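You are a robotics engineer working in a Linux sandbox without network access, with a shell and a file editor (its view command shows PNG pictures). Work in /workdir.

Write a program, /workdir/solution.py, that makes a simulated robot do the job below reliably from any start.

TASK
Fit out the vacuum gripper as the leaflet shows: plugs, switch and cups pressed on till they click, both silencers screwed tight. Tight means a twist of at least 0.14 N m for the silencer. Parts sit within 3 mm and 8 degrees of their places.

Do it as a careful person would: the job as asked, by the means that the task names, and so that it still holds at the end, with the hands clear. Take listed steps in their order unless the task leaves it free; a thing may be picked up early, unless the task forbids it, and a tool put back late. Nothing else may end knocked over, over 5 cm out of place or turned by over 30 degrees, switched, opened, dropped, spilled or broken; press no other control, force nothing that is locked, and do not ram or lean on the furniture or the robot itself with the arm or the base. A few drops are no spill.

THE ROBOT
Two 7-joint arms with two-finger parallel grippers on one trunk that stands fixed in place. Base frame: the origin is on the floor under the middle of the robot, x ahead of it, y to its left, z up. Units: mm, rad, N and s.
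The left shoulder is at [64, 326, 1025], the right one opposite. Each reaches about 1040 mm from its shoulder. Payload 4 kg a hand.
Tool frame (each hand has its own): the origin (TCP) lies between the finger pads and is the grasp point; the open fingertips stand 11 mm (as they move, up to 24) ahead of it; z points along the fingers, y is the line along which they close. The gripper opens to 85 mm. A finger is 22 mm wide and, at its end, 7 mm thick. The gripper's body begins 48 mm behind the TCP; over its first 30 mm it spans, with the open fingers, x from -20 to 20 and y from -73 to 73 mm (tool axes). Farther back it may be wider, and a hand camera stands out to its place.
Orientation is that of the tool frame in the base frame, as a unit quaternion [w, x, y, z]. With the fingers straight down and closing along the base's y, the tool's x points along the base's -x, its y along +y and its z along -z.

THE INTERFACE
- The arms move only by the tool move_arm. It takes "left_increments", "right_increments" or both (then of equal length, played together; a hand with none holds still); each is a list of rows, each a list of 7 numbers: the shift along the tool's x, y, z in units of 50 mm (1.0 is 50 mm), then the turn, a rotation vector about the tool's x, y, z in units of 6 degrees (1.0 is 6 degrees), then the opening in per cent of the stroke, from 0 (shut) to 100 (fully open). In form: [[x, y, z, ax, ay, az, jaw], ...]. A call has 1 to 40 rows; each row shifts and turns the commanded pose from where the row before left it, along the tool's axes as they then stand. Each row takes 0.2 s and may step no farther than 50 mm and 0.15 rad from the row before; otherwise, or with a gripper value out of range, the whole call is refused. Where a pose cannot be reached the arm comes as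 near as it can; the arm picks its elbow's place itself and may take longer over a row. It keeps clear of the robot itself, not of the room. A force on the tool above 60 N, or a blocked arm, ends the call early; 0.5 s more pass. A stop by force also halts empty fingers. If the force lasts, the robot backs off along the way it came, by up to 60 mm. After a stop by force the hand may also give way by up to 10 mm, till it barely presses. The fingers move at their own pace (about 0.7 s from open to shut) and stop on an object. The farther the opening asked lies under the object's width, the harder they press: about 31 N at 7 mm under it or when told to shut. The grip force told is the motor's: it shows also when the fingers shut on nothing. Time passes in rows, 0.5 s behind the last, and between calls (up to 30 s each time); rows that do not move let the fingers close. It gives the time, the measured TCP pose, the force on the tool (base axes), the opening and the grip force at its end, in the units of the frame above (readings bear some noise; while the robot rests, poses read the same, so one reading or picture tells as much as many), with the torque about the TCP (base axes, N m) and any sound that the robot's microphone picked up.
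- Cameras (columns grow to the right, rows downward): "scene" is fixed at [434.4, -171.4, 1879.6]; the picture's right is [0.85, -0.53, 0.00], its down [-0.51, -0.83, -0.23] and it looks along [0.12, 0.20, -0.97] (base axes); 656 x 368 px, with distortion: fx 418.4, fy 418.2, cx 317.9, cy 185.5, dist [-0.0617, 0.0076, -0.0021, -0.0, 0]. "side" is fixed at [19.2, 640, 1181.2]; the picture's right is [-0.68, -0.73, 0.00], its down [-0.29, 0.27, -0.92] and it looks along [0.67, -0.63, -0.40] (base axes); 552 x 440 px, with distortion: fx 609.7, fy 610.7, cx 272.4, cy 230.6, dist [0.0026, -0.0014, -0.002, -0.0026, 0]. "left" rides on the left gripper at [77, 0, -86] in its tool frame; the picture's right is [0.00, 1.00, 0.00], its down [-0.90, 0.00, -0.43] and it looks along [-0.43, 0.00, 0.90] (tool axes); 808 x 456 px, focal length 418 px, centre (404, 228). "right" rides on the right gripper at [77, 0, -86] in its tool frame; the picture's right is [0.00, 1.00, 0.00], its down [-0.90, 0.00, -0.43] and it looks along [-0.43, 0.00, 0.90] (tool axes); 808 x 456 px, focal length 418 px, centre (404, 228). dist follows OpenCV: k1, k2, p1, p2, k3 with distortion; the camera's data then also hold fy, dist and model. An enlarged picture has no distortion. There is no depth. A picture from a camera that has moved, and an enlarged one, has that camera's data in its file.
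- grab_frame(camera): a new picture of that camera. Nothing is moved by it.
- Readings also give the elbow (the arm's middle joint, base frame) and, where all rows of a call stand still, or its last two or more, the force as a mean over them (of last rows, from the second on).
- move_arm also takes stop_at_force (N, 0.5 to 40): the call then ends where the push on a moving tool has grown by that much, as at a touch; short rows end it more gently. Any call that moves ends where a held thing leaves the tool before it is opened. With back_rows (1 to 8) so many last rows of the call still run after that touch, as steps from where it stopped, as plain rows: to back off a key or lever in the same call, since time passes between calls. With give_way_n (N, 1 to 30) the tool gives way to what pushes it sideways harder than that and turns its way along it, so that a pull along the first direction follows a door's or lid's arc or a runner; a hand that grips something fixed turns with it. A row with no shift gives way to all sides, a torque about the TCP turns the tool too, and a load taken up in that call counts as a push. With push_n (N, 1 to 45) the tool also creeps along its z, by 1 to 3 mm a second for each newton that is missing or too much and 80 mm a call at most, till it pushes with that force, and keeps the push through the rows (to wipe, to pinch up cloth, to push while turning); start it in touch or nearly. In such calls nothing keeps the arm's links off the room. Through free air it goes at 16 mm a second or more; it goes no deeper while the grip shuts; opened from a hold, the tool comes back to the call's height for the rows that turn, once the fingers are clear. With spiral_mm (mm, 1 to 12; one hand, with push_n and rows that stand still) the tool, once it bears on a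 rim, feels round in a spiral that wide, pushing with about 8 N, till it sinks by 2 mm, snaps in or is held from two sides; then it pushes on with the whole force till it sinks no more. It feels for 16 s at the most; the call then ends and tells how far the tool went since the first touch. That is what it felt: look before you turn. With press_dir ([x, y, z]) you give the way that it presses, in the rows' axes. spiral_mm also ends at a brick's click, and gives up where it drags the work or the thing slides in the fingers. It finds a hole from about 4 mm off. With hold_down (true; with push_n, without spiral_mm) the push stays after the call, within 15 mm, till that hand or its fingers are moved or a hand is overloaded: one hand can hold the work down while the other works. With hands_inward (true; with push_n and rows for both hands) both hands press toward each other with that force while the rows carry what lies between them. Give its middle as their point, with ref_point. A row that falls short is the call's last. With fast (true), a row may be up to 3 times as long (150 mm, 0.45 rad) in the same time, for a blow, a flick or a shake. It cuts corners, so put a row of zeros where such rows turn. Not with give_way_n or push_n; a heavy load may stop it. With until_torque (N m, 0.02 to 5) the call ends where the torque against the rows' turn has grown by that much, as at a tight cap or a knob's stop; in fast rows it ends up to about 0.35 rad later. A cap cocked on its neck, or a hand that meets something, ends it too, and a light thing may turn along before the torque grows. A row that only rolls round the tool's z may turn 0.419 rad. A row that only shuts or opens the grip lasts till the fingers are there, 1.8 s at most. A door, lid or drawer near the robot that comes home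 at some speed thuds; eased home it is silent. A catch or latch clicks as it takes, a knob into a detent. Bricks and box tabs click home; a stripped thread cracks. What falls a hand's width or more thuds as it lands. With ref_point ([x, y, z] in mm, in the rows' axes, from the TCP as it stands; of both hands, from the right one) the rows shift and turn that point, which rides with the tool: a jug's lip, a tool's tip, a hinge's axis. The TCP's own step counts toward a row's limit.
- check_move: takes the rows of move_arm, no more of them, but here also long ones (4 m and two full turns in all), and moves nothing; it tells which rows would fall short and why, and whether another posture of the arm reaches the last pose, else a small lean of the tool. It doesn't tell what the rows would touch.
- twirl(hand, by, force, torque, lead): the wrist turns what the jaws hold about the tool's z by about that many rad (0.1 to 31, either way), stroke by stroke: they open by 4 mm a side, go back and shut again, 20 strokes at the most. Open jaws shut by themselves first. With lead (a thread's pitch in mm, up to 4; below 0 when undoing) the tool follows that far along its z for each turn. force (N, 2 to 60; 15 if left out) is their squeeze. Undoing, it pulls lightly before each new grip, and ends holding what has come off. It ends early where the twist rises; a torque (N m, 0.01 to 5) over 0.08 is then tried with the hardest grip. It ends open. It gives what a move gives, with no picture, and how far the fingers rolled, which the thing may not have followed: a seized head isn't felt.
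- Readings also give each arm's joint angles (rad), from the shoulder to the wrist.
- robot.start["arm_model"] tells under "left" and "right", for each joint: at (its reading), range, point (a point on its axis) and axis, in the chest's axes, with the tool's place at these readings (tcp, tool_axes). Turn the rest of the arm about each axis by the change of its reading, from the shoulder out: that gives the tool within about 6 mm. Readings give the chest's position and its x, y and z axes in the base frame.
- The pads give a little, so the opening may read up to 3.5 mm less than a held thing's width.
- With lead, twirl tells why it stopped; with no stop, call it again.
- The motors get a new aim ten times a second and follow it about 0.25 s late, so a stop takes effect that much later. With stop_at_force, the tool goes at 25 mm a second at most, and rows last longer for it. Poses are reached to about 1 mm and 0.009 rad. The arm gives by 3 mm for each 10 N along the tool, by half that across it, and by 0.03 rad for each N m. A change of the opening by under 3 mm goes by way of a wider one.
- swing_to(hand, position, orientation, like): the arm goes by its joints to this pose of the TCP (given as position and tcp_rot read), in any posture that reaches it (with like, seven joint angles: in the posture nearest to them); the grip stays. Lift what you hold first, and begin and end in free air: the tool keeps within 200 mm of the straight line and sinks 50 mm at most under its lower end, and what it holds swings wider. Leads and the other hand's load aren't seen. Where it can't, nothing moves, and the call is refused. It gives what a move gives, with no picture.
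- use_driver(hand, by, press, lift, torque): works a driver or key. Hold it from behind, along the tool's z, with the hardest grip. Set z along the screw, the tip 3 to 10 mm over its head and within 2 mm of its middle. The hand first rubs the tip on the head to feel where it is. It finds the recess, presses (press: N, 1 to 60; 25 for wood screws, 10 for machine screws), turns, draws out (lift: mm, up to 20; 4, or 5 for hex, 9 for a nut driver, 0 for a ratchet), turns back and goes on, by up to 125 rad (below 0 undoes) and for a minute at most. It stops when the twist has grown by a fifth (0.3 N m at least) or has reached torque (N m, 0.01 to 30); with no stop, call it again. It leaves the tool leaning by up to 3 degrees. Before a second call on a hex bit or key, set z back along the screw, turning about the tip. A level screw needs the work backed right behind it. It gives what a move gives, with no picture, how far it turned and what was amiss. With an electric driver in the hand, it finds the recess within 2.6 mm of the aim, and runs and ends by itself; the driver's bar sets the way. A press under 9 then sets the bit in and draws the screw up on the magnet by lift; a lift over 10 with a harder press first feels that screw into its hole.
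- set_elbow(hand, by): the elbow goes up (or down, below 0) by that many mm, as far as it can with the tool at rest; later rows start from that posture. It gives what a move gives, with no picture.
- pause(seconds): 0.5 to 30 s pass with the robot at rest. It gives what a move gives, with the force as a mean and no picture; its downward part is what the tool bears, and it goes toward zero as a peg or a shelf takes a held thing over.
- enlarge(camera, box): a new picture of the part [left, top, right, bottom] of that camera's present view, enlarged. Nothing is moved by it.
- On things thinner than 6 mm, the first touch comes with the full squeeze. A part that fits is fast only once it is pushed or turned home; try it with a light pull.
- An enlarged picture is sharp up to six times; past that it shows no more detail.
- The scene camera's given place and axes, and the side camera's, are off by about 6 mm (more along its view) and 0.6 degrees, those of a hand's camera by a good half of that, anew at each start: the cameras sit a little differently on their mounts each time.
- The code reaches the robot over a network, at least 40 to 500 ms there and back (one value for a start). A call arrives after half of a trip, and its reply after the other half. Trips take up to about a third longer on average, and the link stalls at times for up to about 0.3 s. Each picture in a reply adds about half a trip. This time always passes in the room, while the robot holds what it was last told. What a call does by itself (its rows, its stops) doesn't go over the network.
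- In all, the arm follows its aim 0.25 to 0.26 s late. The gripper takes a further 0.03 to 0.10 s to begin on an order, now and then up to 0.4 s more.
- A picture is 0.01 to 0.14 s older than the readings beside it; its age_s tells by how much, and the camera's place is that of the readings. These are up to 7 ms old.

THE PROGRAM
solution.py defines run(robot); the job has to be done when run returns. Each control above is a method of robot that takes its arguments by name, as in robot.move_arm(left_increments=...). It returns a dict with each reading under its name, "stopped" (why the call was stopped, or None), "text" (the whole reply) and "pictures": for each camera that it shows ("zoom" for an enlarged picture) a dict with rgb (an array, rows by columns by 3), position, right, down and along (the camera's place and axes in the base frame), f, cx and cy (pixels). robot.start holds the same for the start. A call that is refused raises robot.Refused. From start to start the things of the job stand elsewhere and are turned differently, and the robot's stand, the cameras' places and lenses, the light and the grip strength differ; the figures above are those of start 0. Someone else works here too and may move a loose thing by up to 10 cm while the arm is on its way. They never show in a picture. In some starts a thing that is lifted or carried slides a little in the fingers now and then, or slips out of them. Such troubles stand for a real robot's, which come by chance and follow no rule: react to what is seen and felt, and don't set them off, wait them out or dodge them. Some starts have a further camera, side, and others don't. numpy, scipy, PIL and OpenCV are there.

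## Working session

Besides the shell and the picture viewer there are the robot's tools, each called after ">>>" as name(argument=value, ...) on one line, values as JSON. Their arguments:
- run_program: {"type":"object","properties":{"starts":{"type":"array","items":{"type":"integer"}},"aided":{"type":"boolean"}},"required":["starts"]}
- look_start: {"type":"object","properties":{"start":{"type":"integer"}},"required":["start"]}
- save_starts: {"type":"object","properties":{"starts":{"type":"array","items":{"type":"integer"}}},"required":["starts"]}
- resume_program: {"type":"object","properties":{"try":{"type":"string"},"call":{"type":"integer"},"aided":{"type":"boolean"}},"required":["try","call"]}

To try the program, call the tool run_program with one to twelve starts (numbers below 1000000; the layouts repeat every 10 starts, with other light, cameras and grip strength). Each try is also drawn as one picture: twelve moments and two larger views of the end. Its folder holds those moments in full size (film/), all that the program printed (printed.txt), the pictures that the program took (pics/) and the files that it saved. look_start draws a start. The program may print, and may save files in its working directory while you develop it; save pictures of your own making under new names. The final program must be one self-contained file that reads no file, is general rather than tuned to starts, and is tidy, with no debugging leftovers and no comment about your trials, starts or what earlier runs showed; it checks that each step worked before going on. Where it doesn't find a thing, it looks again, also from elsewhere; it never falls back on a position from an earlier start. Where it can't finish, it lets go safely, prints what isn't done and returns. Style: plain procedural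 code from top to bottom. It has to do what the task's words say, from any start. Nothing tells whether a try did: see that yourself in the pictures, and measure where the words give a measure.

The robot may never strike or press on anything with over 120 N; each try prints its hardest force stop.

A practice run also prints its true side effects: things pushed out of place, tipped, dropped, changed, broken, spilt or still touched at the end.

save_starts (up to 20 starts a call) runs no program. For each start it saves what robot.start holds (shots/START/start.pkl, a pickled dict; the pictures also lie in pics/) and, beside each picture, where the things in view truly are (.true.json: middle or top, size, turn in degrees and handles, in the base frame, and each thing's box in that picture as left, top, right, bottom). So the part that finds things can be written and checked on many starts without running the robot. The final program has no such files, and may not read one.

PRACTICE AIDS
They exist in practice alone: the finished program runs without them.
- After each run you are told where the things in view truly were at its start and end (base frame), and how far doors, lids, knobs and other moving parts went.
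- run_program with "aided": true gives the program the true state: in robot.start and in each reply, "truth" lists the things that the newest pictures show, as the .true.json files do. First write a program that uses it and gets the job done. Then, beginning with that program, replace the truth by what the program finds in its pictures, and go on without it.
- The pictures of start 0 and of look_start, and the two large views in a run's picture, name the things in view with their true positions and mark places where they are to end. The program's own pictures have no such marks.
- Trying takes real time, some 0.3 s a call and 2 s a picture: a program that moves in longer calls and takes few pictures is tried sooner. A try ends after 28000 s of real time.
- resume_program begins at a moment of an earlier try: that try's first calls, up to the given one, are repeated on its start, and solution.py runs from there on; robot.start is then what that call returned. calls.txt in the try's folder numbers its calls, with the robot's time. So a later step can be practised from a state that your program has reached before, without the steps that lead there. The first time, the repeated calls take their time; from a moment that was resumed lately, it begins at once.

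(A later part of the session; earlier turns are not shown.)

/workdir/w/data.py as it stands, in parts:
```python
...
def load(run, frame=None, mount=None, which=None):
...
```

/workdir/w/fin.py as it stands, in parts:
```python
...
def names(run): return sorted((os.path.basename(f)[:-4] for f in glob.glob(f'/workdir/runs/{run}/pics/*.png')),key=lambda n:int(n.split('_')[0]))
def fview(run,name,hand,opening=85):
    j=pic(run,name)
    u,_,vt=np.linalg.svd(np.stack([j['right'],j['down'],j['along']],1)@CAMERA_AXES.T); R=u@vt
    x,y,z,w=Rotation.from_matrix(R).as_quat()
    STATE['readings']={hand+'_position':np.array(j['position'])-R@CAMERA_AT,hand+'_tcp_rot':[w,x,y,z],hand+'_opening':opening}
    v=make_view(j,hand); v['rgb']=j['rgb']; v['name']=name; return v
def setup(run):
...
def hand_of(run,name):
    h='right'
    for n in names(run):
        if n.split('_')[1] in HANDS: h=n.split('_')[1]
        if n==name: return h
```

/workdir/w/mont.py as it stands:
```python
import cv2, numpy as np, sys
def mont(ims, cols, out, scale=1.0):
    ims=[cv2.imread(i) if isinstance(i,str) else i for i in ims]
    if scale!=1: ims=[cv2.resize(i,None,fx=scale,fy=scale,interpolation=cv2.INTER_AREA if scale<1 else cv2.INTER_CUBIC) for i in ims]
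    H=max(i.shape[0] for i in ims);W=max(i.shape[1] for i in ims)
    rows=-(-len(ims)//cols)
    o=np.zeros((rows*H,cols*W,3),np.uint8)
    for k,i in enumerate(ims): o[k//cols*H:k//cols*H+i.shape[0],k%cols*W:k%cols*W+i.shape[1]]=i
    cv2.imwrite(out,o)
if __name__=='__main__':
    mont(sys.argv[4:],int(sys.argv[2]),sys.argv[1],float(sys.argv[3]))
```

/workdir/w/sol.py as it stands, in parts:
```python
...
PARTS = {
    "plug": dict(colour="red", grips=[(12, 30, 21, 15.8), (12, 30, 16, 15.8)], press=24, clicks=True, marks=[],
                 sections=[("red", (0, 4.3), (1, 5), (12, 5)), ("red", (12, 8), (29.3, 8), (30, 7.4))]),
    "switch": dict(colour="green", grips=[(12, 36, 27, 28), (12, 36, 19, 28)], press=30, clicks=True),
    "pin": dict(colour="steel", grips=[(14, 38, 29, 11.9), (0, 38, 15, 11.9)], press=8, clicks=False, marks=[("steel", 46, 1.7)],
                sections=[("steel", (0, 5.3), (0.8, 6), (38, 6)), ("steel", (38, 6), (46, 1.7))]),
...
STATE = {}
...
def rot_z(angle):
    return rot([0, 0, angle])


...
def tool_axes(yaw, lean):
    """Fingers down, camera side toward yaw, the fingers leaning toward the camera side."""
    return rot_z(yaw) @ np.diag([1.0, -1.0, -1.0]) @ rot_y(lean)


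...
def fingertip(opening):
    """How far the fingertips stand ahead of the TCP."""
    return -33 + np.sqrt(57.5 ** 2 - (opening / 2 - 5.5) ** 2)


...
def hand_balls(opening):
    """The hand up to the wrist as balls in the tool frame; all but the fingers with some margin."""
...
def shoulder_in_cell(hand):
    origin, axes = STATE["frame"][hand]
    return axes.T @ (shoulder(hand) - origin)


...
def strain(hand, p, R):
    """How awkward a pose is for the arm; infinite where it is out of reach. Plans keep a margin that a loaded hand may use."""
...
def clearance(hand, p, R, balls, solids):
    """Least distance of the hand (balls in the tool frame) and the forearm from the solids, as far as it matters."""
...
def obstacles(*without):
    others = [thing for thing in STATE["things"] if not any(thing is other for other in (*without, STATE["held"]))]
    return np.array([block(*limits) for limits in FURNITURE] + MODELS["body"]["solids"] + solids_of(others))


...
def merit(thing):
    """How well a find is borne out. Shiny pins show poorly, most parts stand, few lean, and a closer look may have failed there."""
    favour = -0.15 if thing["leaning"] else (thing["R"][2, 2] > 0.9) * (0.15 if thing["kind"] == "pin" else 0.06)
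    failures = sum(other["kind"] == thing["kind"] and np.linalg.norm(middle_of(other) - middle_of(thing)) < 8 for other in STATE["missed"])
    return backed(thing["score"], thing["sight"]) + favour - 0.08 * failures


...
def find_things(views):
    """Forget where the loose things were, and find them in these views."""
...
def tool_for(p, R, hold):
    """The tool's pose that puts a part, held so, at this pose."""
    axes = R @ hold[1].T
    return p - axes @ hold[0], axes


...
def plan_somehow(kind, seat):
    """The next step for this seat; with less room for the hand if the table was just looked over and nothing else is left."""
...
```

View /workdir/runs/027_start213/film.png

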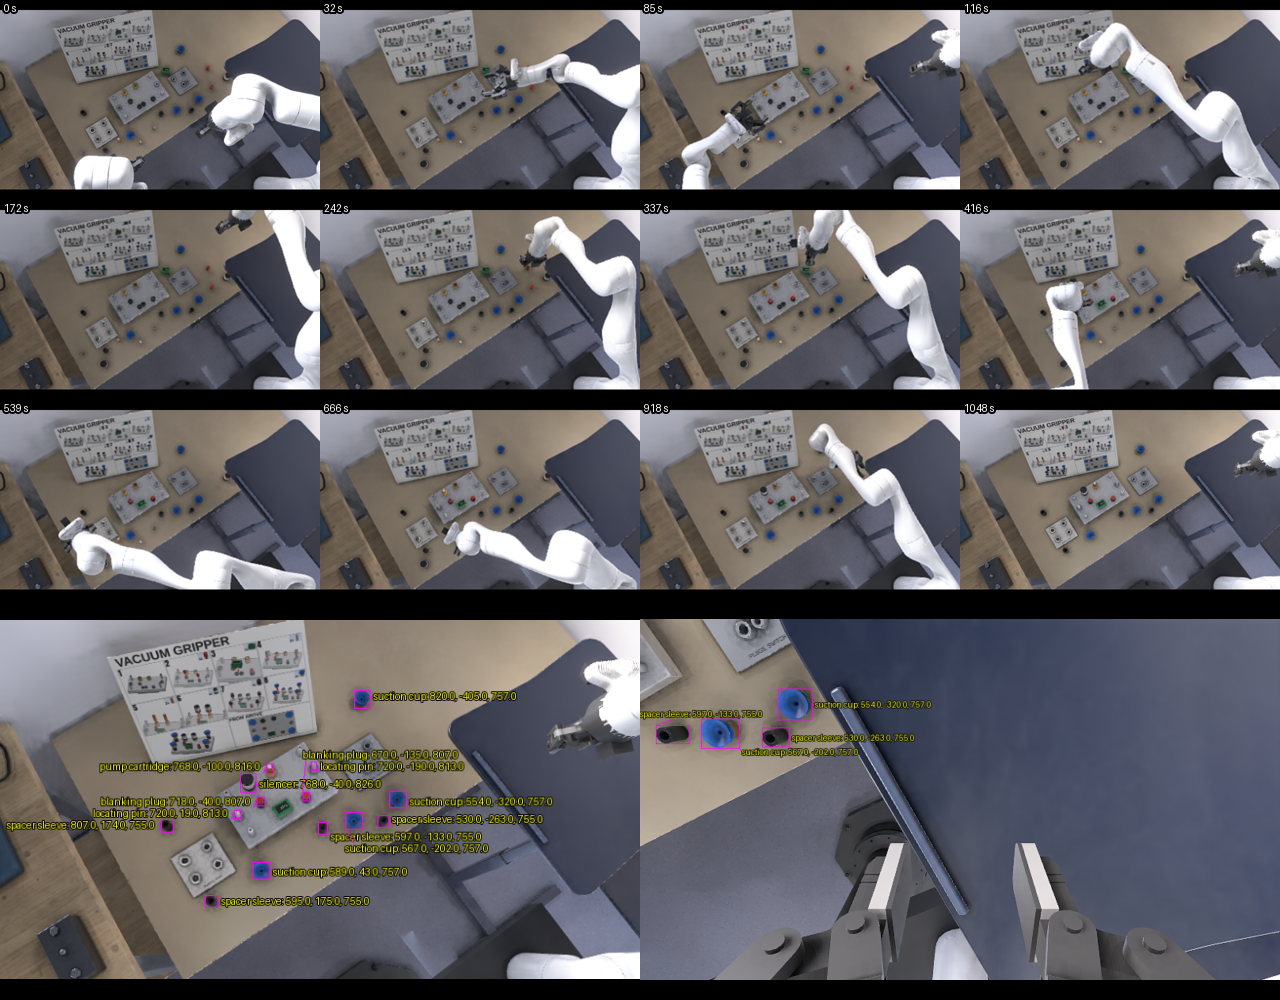

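```bash
cd /workdir; cat w/u1.py; cat w/fin.py; cat w/u3.py; cd w; python3 u1.py $(cd ../runs; ls -d 027_*) 
```

```text
from fin import *
# sequence of picture kinds per run, to spot re-surveys and repeated attempts
for s in sys.argv[1:]:
    ns=[n for n in names(s) if not n.startswith('000')]
    print(s,''.join(('z' if 'zoom' in n else ' '+n.split('_')[0]+n.split('_')[1][0].upper() if i==0 or 'zoom' in ns[i-1] or 'zoom' in ns[min(i+1,len(ns)-1)] else n.split('_')[1][0].upper()) for i,n in enumerate(ns)))
# loader for runs of the final build (pictures and their camera data only)
from data import *
import json,glob
def pic(run,name):
    b=f'/workdir/runs/{run}/pics/{name}'
    j=json.load(open(b+'.json')); j['rgb']=cv2.imread(b+'.png')[...,::-1].copy(); return j
def names(run): return sorted((os.path.basename(f)[:-4] for f in glob.glob(f'/workdir/runs/{run}/pics/*.png')),key=lambda n:int(n.split('_')[0]))
def fview(run,name,hand,opening=85):
    j=pic(run,name)
    u,_,vt=np.linalg.svd(np.stack([j['right'],j['down'],j['along']],1)@CAMERA_AXES.T); R=u@vt
    x,y,z,w=Rotation.from_matrix(R).as_quat()
    STATE['readings']={hand+'_position':np.array(j['position'])-R@CAMERA_AT,hand+'_tcp_rot':[w,x,y,z],hand+'_opening':opening}
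    v=make_view(j,hand); v['rgb']=j['rgb']; v['name']=name; return v
def setup(run):
    STATE.update(things=[],missed=[],held=None,busy=None,aim={},frame={},mount=dict.fromkeys(HANDS,np.zeros(6)),jaw=dict.fromkeys(HANDS,85.),fresh=False)
    f=f'/workdir/w/cal_{run}.pkl'
    if os.path.exists(f): STATE.update(pickle.load(open(f,'rb'))); return
    _,o,A=spot_body(make_view(pic(run,'000_scene'))); hands=[]
    for h in HANDS: STATE['frame'][h]=(o,A)
    for h in HANDS:
        ns=[n for n in names(run) if n.endswith(h) and not n.startswith('000')][:4]; views=[]
        for n in ns:
            views.append(fview(run,n,h))
            if len(views)==1:
                (origin,axes),shifts=STATE['frame'][h],square_grid(30,1.5)
                trials=[(edge_scores(views[0],MODELS['body']['shape'],np.zeros(3),R,shifts)[0],R) for R in map(rot_z,np.radians(np.arange(-6,7)))]
                score,R=max(trials,key=lambda t:t[0].max()); set_frame(h,origin+axes@shifts[score.argmax()],axes@R)
            ok=fit_frame(h,views,(6,4,3,2) if len(views)==1 else (14,10,7,5,3,2,2))
        if ns: hands.append(h); assert ok
    STATE['hands']=hands
    pickle.dump({k:STATE[k] for k in ('frame','mount','hands')},open(f,'wb'))
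def hand_of(run,name):
    h='right'
    for n in names(run):
        if n.split('_')[1] in HANDS: h=n.split('_')[1]
        if n==name: return h
from fin import *
# usage: u3.py cols scale run:first:count ...
ims=[]
for a in sys.argv[3:]:
    run,k,c=a.split(':'); ns=names(run); i=[j for j,n in enumerate(ns) if int(n.split('_')[0])>=int(k)][0]
    for n in ns[i:i+int(c)]:
        im=cv2.imread(f'/workdir/runs/{run}/pics/{n}.png'); cv2.putText(im,run[-3:]+' '+n,(8,30),0,1,(0,255,255),2); ims.append(im)
mont(ims,int(sys.argv[1]),'/workdir/w/o.png',float(sys.argv[2]))
027_start210  010RRRRLLLLLLLRRR 073Rzzzz 103Rzzzz 138Rzzz 161Rzzz 182Rzzzz 222Lzzzz 248Lzzzz 275Lzzzz 304Lzzzz 330Lzzzzzz 437Lzzzzzz 549Lzzzz 591Rzzzz 618Rzzzz 659Lzzzz 688Lzzzz 716Rzzzz 757Lzzzz 793Rzzzz
027_start211  010RRRRRRRRRR 052Rzzzz 093Rzzzz 130Rz 137RRRRRRRRRRRRR 182Rzzz 197RRRRRRRRRRRRR 242Rzzz 257RRRRRRRRRRRRR 300Rzzzz 336Rzzzz 365Rzzzz 391Rzzzz 416Rzzzz 445Rzzzzzz 521Rzzzzzz 607Rzzzz 639Rzzzz 671Rzzzz 707Rzzzz 731Rzzzz 770Rzzzz 798Rzzzz 824Rzzzz
027_start212  010RRRRLLLLLLLRRR 071Rzzzz 104Rzzzz 142Rzzz 164Rzzzz 206Lzzzz 236Lzzzz 270Lzzzz 299Lzzzz 327Lzzzzzz 438Rzzzzzz 557Lzzzz 587Rzzzz 623Lzzzz 661Rzzzz 697Lzzzz 726Rzzzz 766Rzzzz 792Rzzzz
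027_start213  010RRRRLLLLLLRRRRRRRRRRR 097Rzzzz 126Rzzzz 159Rzzzz 187Lzzzz 222LLRRRRRRRRRRR 268Rzzzz 295Rzzzz 325Rzzzz 355Rzzzzzz 463Rz 472RLRRRRRRRRRRR
027_start214  010RRRRRRRRRR 053Rzzzz 086Rzzzz 117Rzzzz 152Rzzzz 184Rzzzz 213Rzzzz 239Rzzzz 266Rzzzzzz 346Rzzzzzz 421Rzzzz 449Rzzzz 475Rz 481RRRRRR 501Rzzzz 527Rzzzz 554Rzzzz 580Rzzzz 605Rzzzz 635Rzzzz
027_start215  010RRRRRRRRRRRRRRRRR 077Rzzzz 113Rzzzz 151Rzzzz 189Rzzz 204RRRRRRRRRRRRR 250Rz 259RRRRRRRRRRRRR 302Rzzz 324Rzzz 346Rzzzz 374RRRRRRRRRRRRRR 422Rzzzz 462Rzzzz 486Rzzz 508Rzzz 529Rzzzz 562Rzzzzzz 642Rzzzzzzz 728Rzzzz 763Rzzz 781RRRRRR 801Rzzz 819RRRRRR 839Rzzzz 879Rzzzz 914Rzzzz 948Rzzzz 987Rzzzz 1022Rzzzz 1059Rzzzz
027_start216  010RRRRRRRRRR 052Rzzzz 089Rzzzz 128Rzzz 155Rzzz 179Rzzzz 211Rzzzz 242Rzzzz 272Rzzzz 298Rzzzz 327Rzzzzzz 411Rzzzzzz 489Rzzzz 528Rzzzz 565Rzzzz 601Rz 607RRRRRR 627Rzzzz 656Rzzzz 693Rzzzz 722Rzzzz 748Rzzzz
027_start217  010RRRRRRRRRR 052Rzzzz 088Rzzzz 115Rzzzz 145Rzzzz 173Rzzzz 201Rzzzz 226Rzzzz 253Rzzzzzz 328Rzzzzzz 408Rzzzz 435Rzzzz 467Rzzzz 493Rzzzz 519Rzzzz 545Rzzzz 568Rzzzz 593Rzzzz
027_start218  010RRRRRRRRRR 051Rzzzz 091Rzzzz 124Rzz 139RRRRRRRRRRRRR 184Rzzzz 220Rzzzz 248Rzzzz 288Rzzzz 316Rzzzz 345Rzzzzzz 427Rzzzzzz 503Rzzzz 536Rzzzz 566Rzz 579RRRRRRRRRRRRR 621Rzzzz 654Rzzzz 679Rzzzz 710Rzzzz 741Rzzzz 775Rzzzz
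027_start219  010RRRRRRRRRRRRRRRRR 076Rzzzz 103Rzzzz 136Rzzzz 174Rzzzz 205Rzzzz 232Rzzzz 264Rzzzz 295Rzzzzzz 376Rzzzzzz 463Rzzzz 496Rzzzz 530Rzzzz 565Rzzzz 591Rzzzz 629Rzzzz 656Rzzzz 686Rzzzz
```

```bash
cd /workdir/w && cat data.py | head -60; python3 u3.py 3 0.6 027_start213:463:15; tail -30 ../runs/027_start213/calls.txt | cut -c1-200
```

```text
import sys; sys.path.insert(0,'/workdir/w')
import sol
from sol import *
import pickle,time,os
from mont import mont
np.set_printoptions(precision=2, suppress=True, linewidth=200)
STATE.update(allowance=0,blocked=[])
def load(run, frame=None, mount=None, which=None):
    d=pickle.load(open(f'/workdir/runs/{run}/log.pkl','rb'))
    STATE.update(frame=frame or d['frame'], mount=mount or d['mount'], things=[], missed=[], held=None, busy=None, jaw=dict.fromkeys(HANDS,85.))
    views=[]
    for k,e in enumerate(d['log']):
        if which is not None and k not in which: views.append(None); continue
        STATE['readings']=e['readings']
        v=make_view({**e['picture'],'rgb':cv2.imdecode(e['picture']['rgb'],1)},e['hand']); v['entry']=e; v['id']=k; v['rgb']=cv2.imdecode(e['picture']['rgb'],1)
        if not e['hand']: place_camera(v,STATE['frame']['right'],np.zeros(6))
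        views.append(v)
    return d,views
def bgr(v): return np.ascontiguousarray(v['rgb'][...,::-1])
def overlay(v,items,scale=1,im=None):
    im=cv2.resize(bgr(v),None,fx=scale,fy=scale,interpolation=cv2.INTER_CUBIC) if im is None else im
    for shape,p,R,*c in items:
        pts,_=whole_outline(v,shape,p,R)
        for q in (project(v,pts@R.T+p)+.5)*scale-.5:
            if abs(q).max()<1e4: cv2.circle(im,tuple(int(round(a)) for a in q),0 if scale<2 else 1,c[0] if c else (0,255,255),-1)
    return im
def rectify(v,x0,x1,y0,y1,z,s):
    X,Y=np.meshgrid(np.arange(x0,x1,1/s),np.arange(y1,y0,-1/s))
    return cv2.remap(bgr(v),project(v,np.dstack([X,Y,np.full_like(X,z)])).astype(np.float32),None,cv2.INTER_CUBIC)
def load11(i):
    fr,mo=pickle.load(open('/workdir/w/cal011.pkl','rb'))[i]
    if i not in (0,2,3): fr['left']=fr['right']
    return load(f'011_start{i}',fr,mo)
def grid(im,x0,x1,y0,y1,s,step):
    for x in range(int(np.ceil(x0/step))*step,int(x1),step):
        cv2.line(im,(int((x-x0)*s),0),(int((x-x0)*s),8),(0,0,255),1); cv2.putText(im,str(x),(int((x-x0)*s)+2,18),0,.35,(0,0,255))
    for y in range(int(np.ceil(y0/step))*step,int(y1),step):
        cv2.line(im,(0,int((y1-y)*s)),(8,int((y1-y)*s)),(0,0,255),1); cv2.putText(im,str(y),(10,int((y1-y)*s)+4),0,.35,(0,0,255))
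    return im
def ray(v,px): return unit(v['C']@np.r_[(np.array(px)-v['centre'])/v['f'],1])
def tri(lines):
    A=sum(np.eye(3)-np.outer(d,d) for c,d in lines); b=sum((np.eye(3)-np.outer(d,d))@c for c,d in lines)
    P=np.linalg.solve(A,b); return P,max(np.linalg.norm(np.cross(P-c,d)) for c,d in lines)
NAMES={'plug':'plug','switch':'switch','pin':'pin','cartridge':'cartridge','silencer':'silencer','sleeve':'sleeve','cup':'cup'}
def truth(d,which=None):
    o,A=STATE['frame']['right']; out=[]
    for e in (d['log'] if which is None else [d['log'][k] for k in which]):
        for t in e['readings'].get('truth',[]):
            k=[n for n in NAMES if n in t['name']]
            if not k or 'centre' not in t: continue
            c=A.T@(np.array(t['centre'])-o)
            if not any(u['kind']==k[0] and np.linalg.norm(u['c']-c)<5 for u in out): out.append(dict(kind=k[0],c=c,tilt=t.get('tilt'),foot=t['foot_top_z'][0]-790,yaw=t['yaw']))
    return out
def LOG(run): return pickle.load(open(f'/workdir/runs/{run}/log.pkl','rb'))
def at_view(d,k):
    e=d['log'][k]
    STATE.update(frame=e['frame'],mount=e['mount'],readings=e['readings'],things=[dict({"in_seat":t["mounted"],"leaning":False},**t) for t in e["things"]],held=None,missed=[],busy=e['busy'],hands=e['hands'],jaw=dict.fromkeys(HANDS,85.),fresh=False)
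    if e['held']:
        STATE['held']=[t for t in STATE['things'] if t['kind']==e['held']['kind'] and np.allclose(t['p'],e['held']['p'])][0]
    v=make_view({**e['picture'],'rgb':cv2.imdecode(e['picture']['rgb'],1)},e['hand']); v['entry']=e; v['id']=k; v['rgb']=cv2.imdecode(e['picture']['rgb'],1)
438 961.2 s swing_to
439 962.5 s pause
440 962.9 s grab_frame
441 967.7 s swing_to
442 969.0 s pause
443 969.3 s grab_frame
444 988.5 s swing_to
445 989.8 s pause
446 990.0 s grab_frame
447 992.1 s swing_to
448 997.5 s swing_to
449 999.2 s swing_to
450 1000.6 s pause
451 1000.9 s grab_frame
452 1003.9 s swing_to
453 1005.2 s pause
454 1005.5 s grab_frame
455 1008.4 s swing_to
456 1009.7 s pause
457 1010.0 s grab_frame
458 1012.7 s swing_to
459 1014.1 s pause
460 1014.4 s grab_frame
461 1016.7 s swing_to
462 1018.0 s pause
463 1018.4 s grab_frame
464 1022.4 s swing_to
465 1023.6 s pause
466 1023.9 s grab_frame
467 1047.5 s swing_to
```

View /workdir/w/o.png

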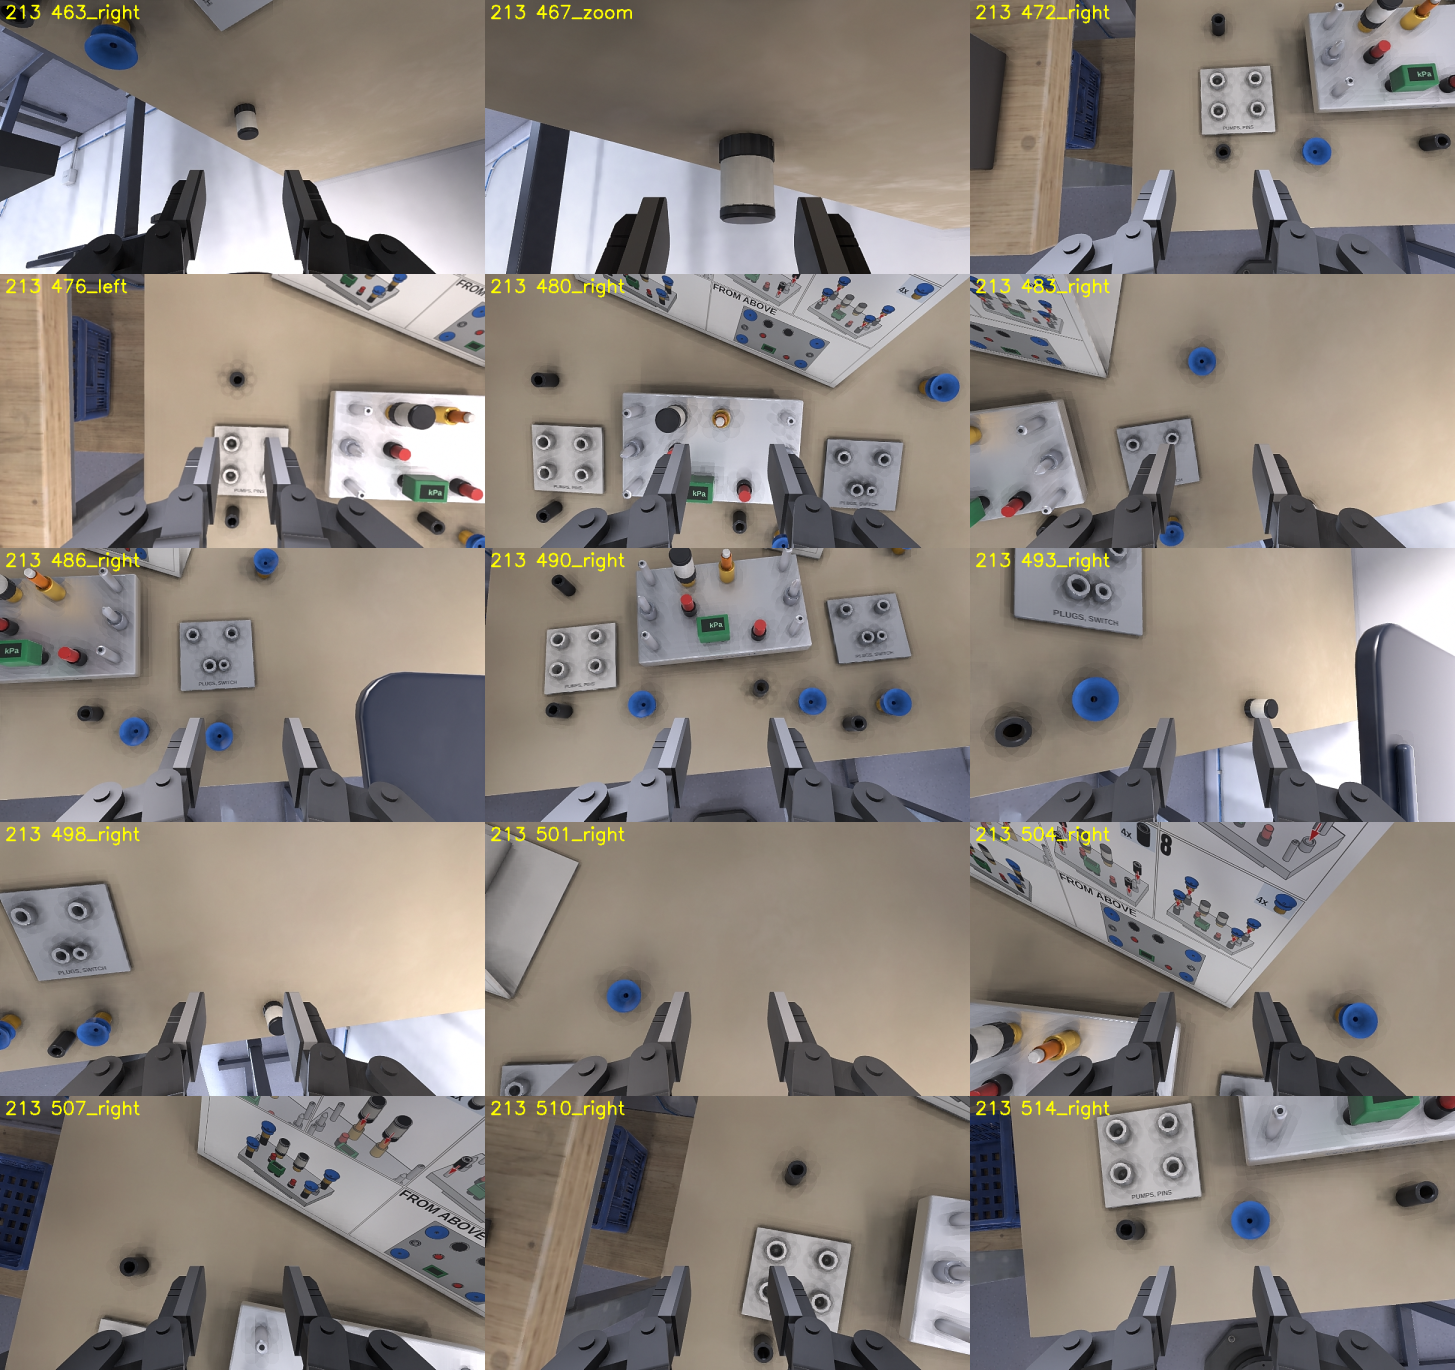

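```bash
cd /workdir/w && sed -n 415,440p ../runs/027_start213/calls.txt | cut -c1-250; cat > v1.py <<'E'
from fin import *
run='027_start213'; setup(run)
ns=names(run); print(STATE['frame']['right'])
o,A=STATE['frame']['right']
print('true',A.T@(np.array([533,-564,762])-o),A.T@(np.array([571,-513,762])-o))
def V(k,op=85):
    n=[n for n in ns if int(n.split('_')[0])==k][0]; return fview(run,n,hand_of(run,n),op)
def show():
    for t in STATE['things']: print(t['kind'],t['p'],t['R'][2,2].round(2),round(t['score'],2),round(t['sight'],2),round(merit(t),2))
for rng,op in (((10,96),85),((223,267),24),((472,520),41)):
    ks=[int(n.split('_')[0]) for n in ns if rng[0]<=int(n.split('_')[0])<=rng[1]]
    print(ks); STATE['things']=[]
    find_things([V(k,op) for k in ks])
    for t in STATE['things']:
        if t['kind']=='silencer': print(t['kind'],t['p'],t['R'][2,2].round(2),round(t['score'],2),round(t['sight'],2),round(merit(t),2))
    pickle.dump(STATE['things'],open(f'th213_{rng[0]}.pkl','wb'))
E
python3 v1.py
```

```text
415 904.7 s swing_to
416 908.0 s swing_to
417 909.4 s pause
418 909.7 s grab_frame
419 918.2 s move_arm
420 919.6 s move_arm
421 920.0 s enlarge
422 921.5 s move_arm
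423 925.1 s move_arm
424 932.0 s swing_to
425 933.4 s pause
426 933.7 s grab_frame
427 938.7 s swing_to
428 941.5 s swing_to
429 942.8 s pause
430 943.1 s grab_frame
431 946.4 s swing_to
432 950.2 s swing_to
433 951.5 s pause
434 951.8 s grab_frame
435 953.8 s swing_to
436 955.1 s pause
437 955.4 s grab_frame
438 961.2 s swing_to
439 962.5 s pause
440 962.9 s grab_frame
(array([719.44, -85.46, 790.11]), array([[-0.,  1.,  0.],
       [-1., -0.,  0.],
       [ 0.,  0.,  1.]]))
true [ 478.66 -186.14  -28.11] [ 427.63 -148.17  -28.11]
[10, 14, 19, 23, 28, 33, 37, 41, 45, 49, 54, 57, 61, 65, 69, 75, 78, 82, 85, 89, 92]
silencer [ 427.88 -148.57  -50.  ] 1.0 0.78 4.0 0.84
silencer [-295.16 -174.61  -50.  ] 1.0 0.71 3.55 0.77
[225, 229, 232, 236, 239, 243, 248, 251, 254, 257, 261, 264]
silencer [-294.57 -174.78  -50.  ] 1.0 0.86 2.0 0.92
silencer [ 428.02 -148.68  -50.  ] 1.0 0.83 2.0 0.89
[472, 476, 480, 483, 486, 490, 493, 498, 501, 504, 507, 510, 514]
silencer [ 478.96 -185.76  -50.  ] 1.0 0.76 1.5 0.72
```

```bash
cd /workdir/w && cat > v2.py <<'E'
from fin import *
run='027_start213'; setup(run)
th=pickle.load(open('th213_472.pkl','rb'))
for t in th: print(t['kind'],t['p'],round(t['score'],2))
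STATE['things']=[t for t in th if t['kind'] not in PARTS or (t['score']>.5 and t['p'][2]<-40 and t['kind'] in ('silencer','sleeve','cup'))]
STATE.update(fresh=True,busy='right')
t=time.time(); plan=plan_somehow('silencer',np.array([15,48,18.5])); print(time.time()-t, STATE['allowance'])
print(plan and (plan['cost'],plan['to_seat'],plan['grip']['family'],plan['pick']))
E
python3 v2.py
```

```text
leaflet [-17.21 167.03 -50.  ] 0.87
left nest [-235.06  -39.48  -50.  ] 0.8
right nest [234.66 -39.45 -50.01] 0.73
cup [-127.99 -130.94  -50.  ] 0.88
cup [ 116.97 -152.19  -50.  ] 0.87
cup [319.78 100.65 -50.  ] 0.85
cup [ 235.05 -166.06  -50.  ] 0.83
plug [ 49.93 -49.8    0.  ] 0.77
plug [-44.8   -1.76   0.  ] 0.72
sleeve [-259.26   86.94  -50.  ] 0.83
sleeve [  47.52 -123.05  -50.  ] 0.77
sleeve [-260.31 -125.14  -50.  ] 0.77
sleeve [ 177.78 -189.77  -50.  ] 0.7
silencer [ 478.96 -185.76  -50.  ] 0.76
pin [-242.79   71.75  -50.  ] 0.33
pin [-67.98  82.06 -50.  ] 0.28
14.410132646560669 7
None
```

```bash
cd /workdir/w && for s in 210 211 212 214 215 216 217 218 219; do ls ../runs/027_start$s/pics/*zoom.png | sort -t/ -k5 -n | tail -1; done > l.txt; cat l.txt; python3 mont.py o2.png 3 0.6 $(cat l.txt)
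```

```text
../runs/027_start210/pics/821_zoom.png
../runs/027_start211/pics/851_zoom.png
../runs/027_start212/pics/821_zoom.png
../runs/027_start214/pics/655_zoom.png
../runs/027_start215/pics/1084_zoom.png
../runs/027_start216/pics/775_zoom.png
../runs/027_start217/pics/615_zoom.png
../runs/027_start218/pics/800_zoom.png
../runs/027_start219/pics/710_zoom.png
```

View /workdir/w/o2.png

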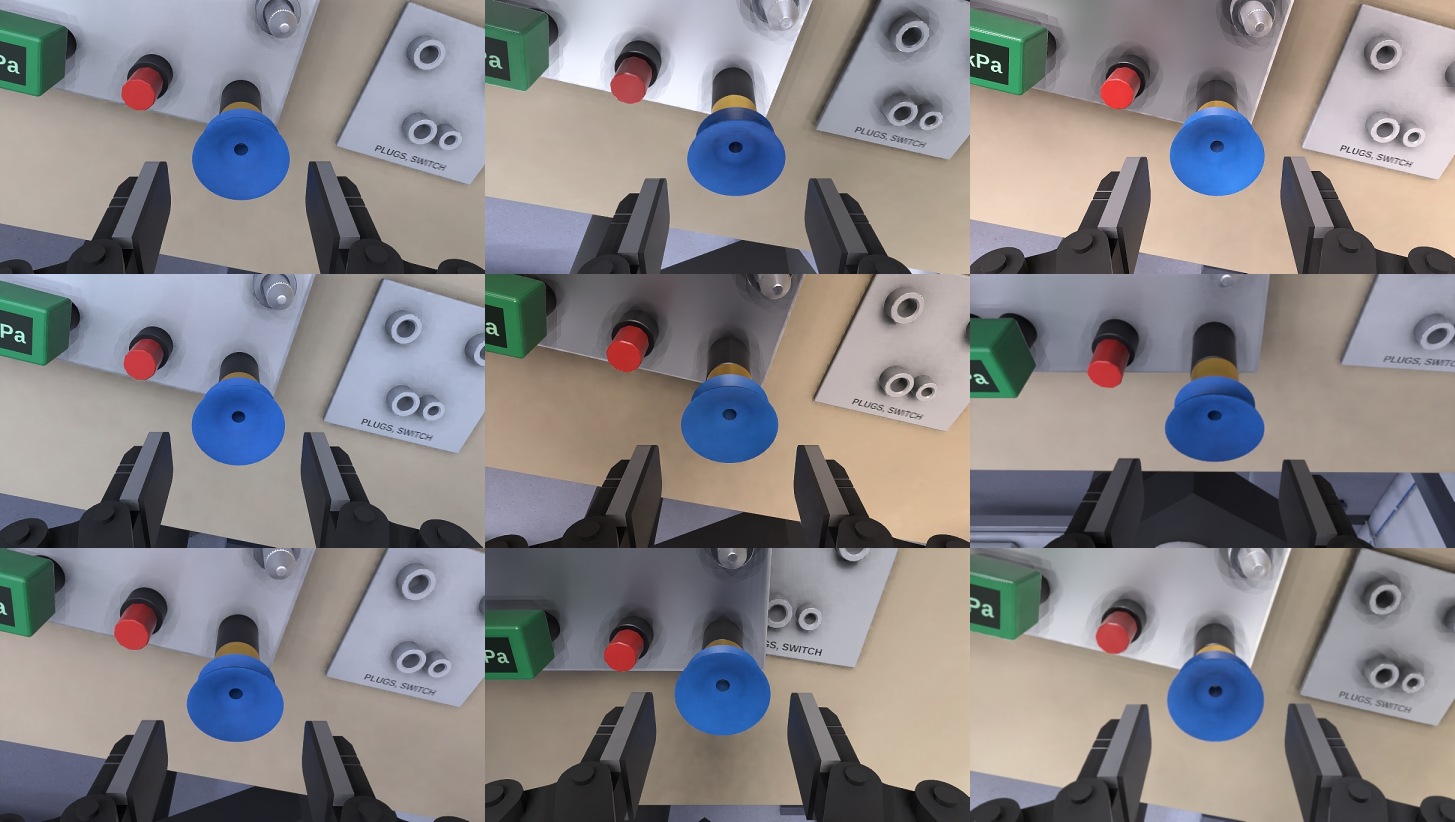

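```bash
cd /workdir/w && cat > v3.py <<'E'
from fin import *
import sol
for run,P in (('027_start213',(479,-186)),('027_start210',(500,-190)),('027_start211',(450,-190))):
    setup(run); STATE.update(fresh=True,busy='right'); STATE['things']=[]
    print(run,shoulder_in_cell('right'),STATE['hands'])
    solids=obstacles(); p0=np.array([*P,-50.])
    for hand in STATE['hands']:
      for lean in (-64,-58,-52,-45,-38,-30,30,38,45,52,58,64,70,76,82):
        R=tool_axes(0,np.radians(lean)).T; tip=fingertip(28.9); hold=(np.array([0,0,tip-6])-35*R[:,2],R)
        s=''
        for a in range(0,360,15):
            p,Rt=tool_for(p0,rot_z(np.radians(a)),hold)
            st=strain(hand,p,Rt)
            if np.isfinite(st):
                c=clearance(hand,p,Rt,hand_balls(40),solids)
                if c>-15: s+=f' {np.degrees(np.arctan2(Rt[1,2],Rt[0,2])):.0f}:{c:.0f}/{st:.1f}'
        if s: print(hand,lean,s)
E
python3 v3.py
```

```text
027_start213 [ 244.96 -659.29  234.89] ['left', 'right']
left -64  30:-7/2.6
left 64  30:-0/2.0
left 70  30:13/1.8
left 76  30:4/0.8
left 82  30:-7/0.8
right -64  -45:-8/0.4 -30:-8/0.4 -15:-8/0.4 -0:-8/0.5
right -58  -45:6/0.4 -30:4/0.4 -15:3/0.4 -0:6/0.5
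right -52  -60:3/0.4 -45:-1/0.4
right -45  -60:-5/0.3
right 58  0:-12/1.1 15:-12/0.5 30:-12/0.3 -45:-12/0.8 -30:-12/0.9 -15:-12/0.9
right 64  0:-0/1.1 15:-0/0.5 30:-0/0.3 -45:-0/0.8 -30:-0/0.9 -15:-0/1.0
right 70  0:13/1.1 15:13/0.5 30:13/0.4 -30:13/0.9 -15:13/1.0
right 76  15:4/0.5 30:4/0.4 -30:4/0.9 -15:4/1.0
right 82  15:-7/0.5 30:-7/0.4 45:4/0.3 -30:-7/0.9 -15:-13/1.0
027_start210 [ 297.46 -658.6   234.6 ] ['left', 'right']
left -64  15:-8/1.0 30:-5/1.7
left -58  15:-8/1.5
left 58  15:-12/1.3
left 64  15:-0/1.1 30:-0/1.1
left 70  15:13/0.5 30:13/0.2 45:1/0.8
left 76  15:4/0.4 30:4/0.0 45:15/0.5
left 82  15:-7/0.3 30:-7/0.0 45:8/0.6
right -64  -45:-8/0.4 -30:-8/0.4 -15:-8/0.4 -0:-8/0.5
right -58  -45:6/0.4 -30:-3/0.4 -15:-7/0.4 -0:-3/0.5 15:-8/0.5
right -52  -60:5/0.3 -45:-4/0.3
right -45  -60:-8/0.3
right 58  0:-12/1.0 -45:-12/0.8 -30:-12/0.9 -15:-12/0.9
right 64  0:-0/1.1 15:-0/0.5 30:-0/0.4 -45:-4/0.8 -30:-0/0.9 -15:-0/1.0
right 70  0:13/1.1 15:13/0.5 30:13/0.4 -30:13/0.9 -15:13/1.0
right 76  30:4/0.4 -30:4/0.9 -15:4/1.0
right 82  30:-7/0.5 45:8/0.4 -30:-7/0.9 -15:-7/1.0
027_start211 [ 203.74 -444.53  234.98] ['right']
right -64  -105:-8/0.1 -90:-8/0.2 -75:-8/0.2 -60:-8/0.3 -45:-8/0.3 -30:-8/0.3 -15:-8/0.4
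right -58  -135:6/0.0 -120:6/0.1 -105:6/0.1 -90:6/0.2 -75:6/0.2 -60:6/0.3 -45:6/0.3 -30:6/0.3 -15:6/0.4
right -52  -135:-4/0.0 -120:12/0.1 -105:20/0.1 -90:20/0.2 -75:20/0.2 -60:12/0.3 -45:2/0.3 -30:-3/0.3 -15:1/0.4
right -45  -120:-8/0.1 -105:1/0.1 -90:4/0.2 -75:1/0.2 -60:-8/0.3
right 58  -75:-3/0.9 -60:-12/0.9
right 64  -75:7/0.9
right 70  -75:15/0.9
right 76  -75:4/0.9
right 82  0:-7/1.1
```

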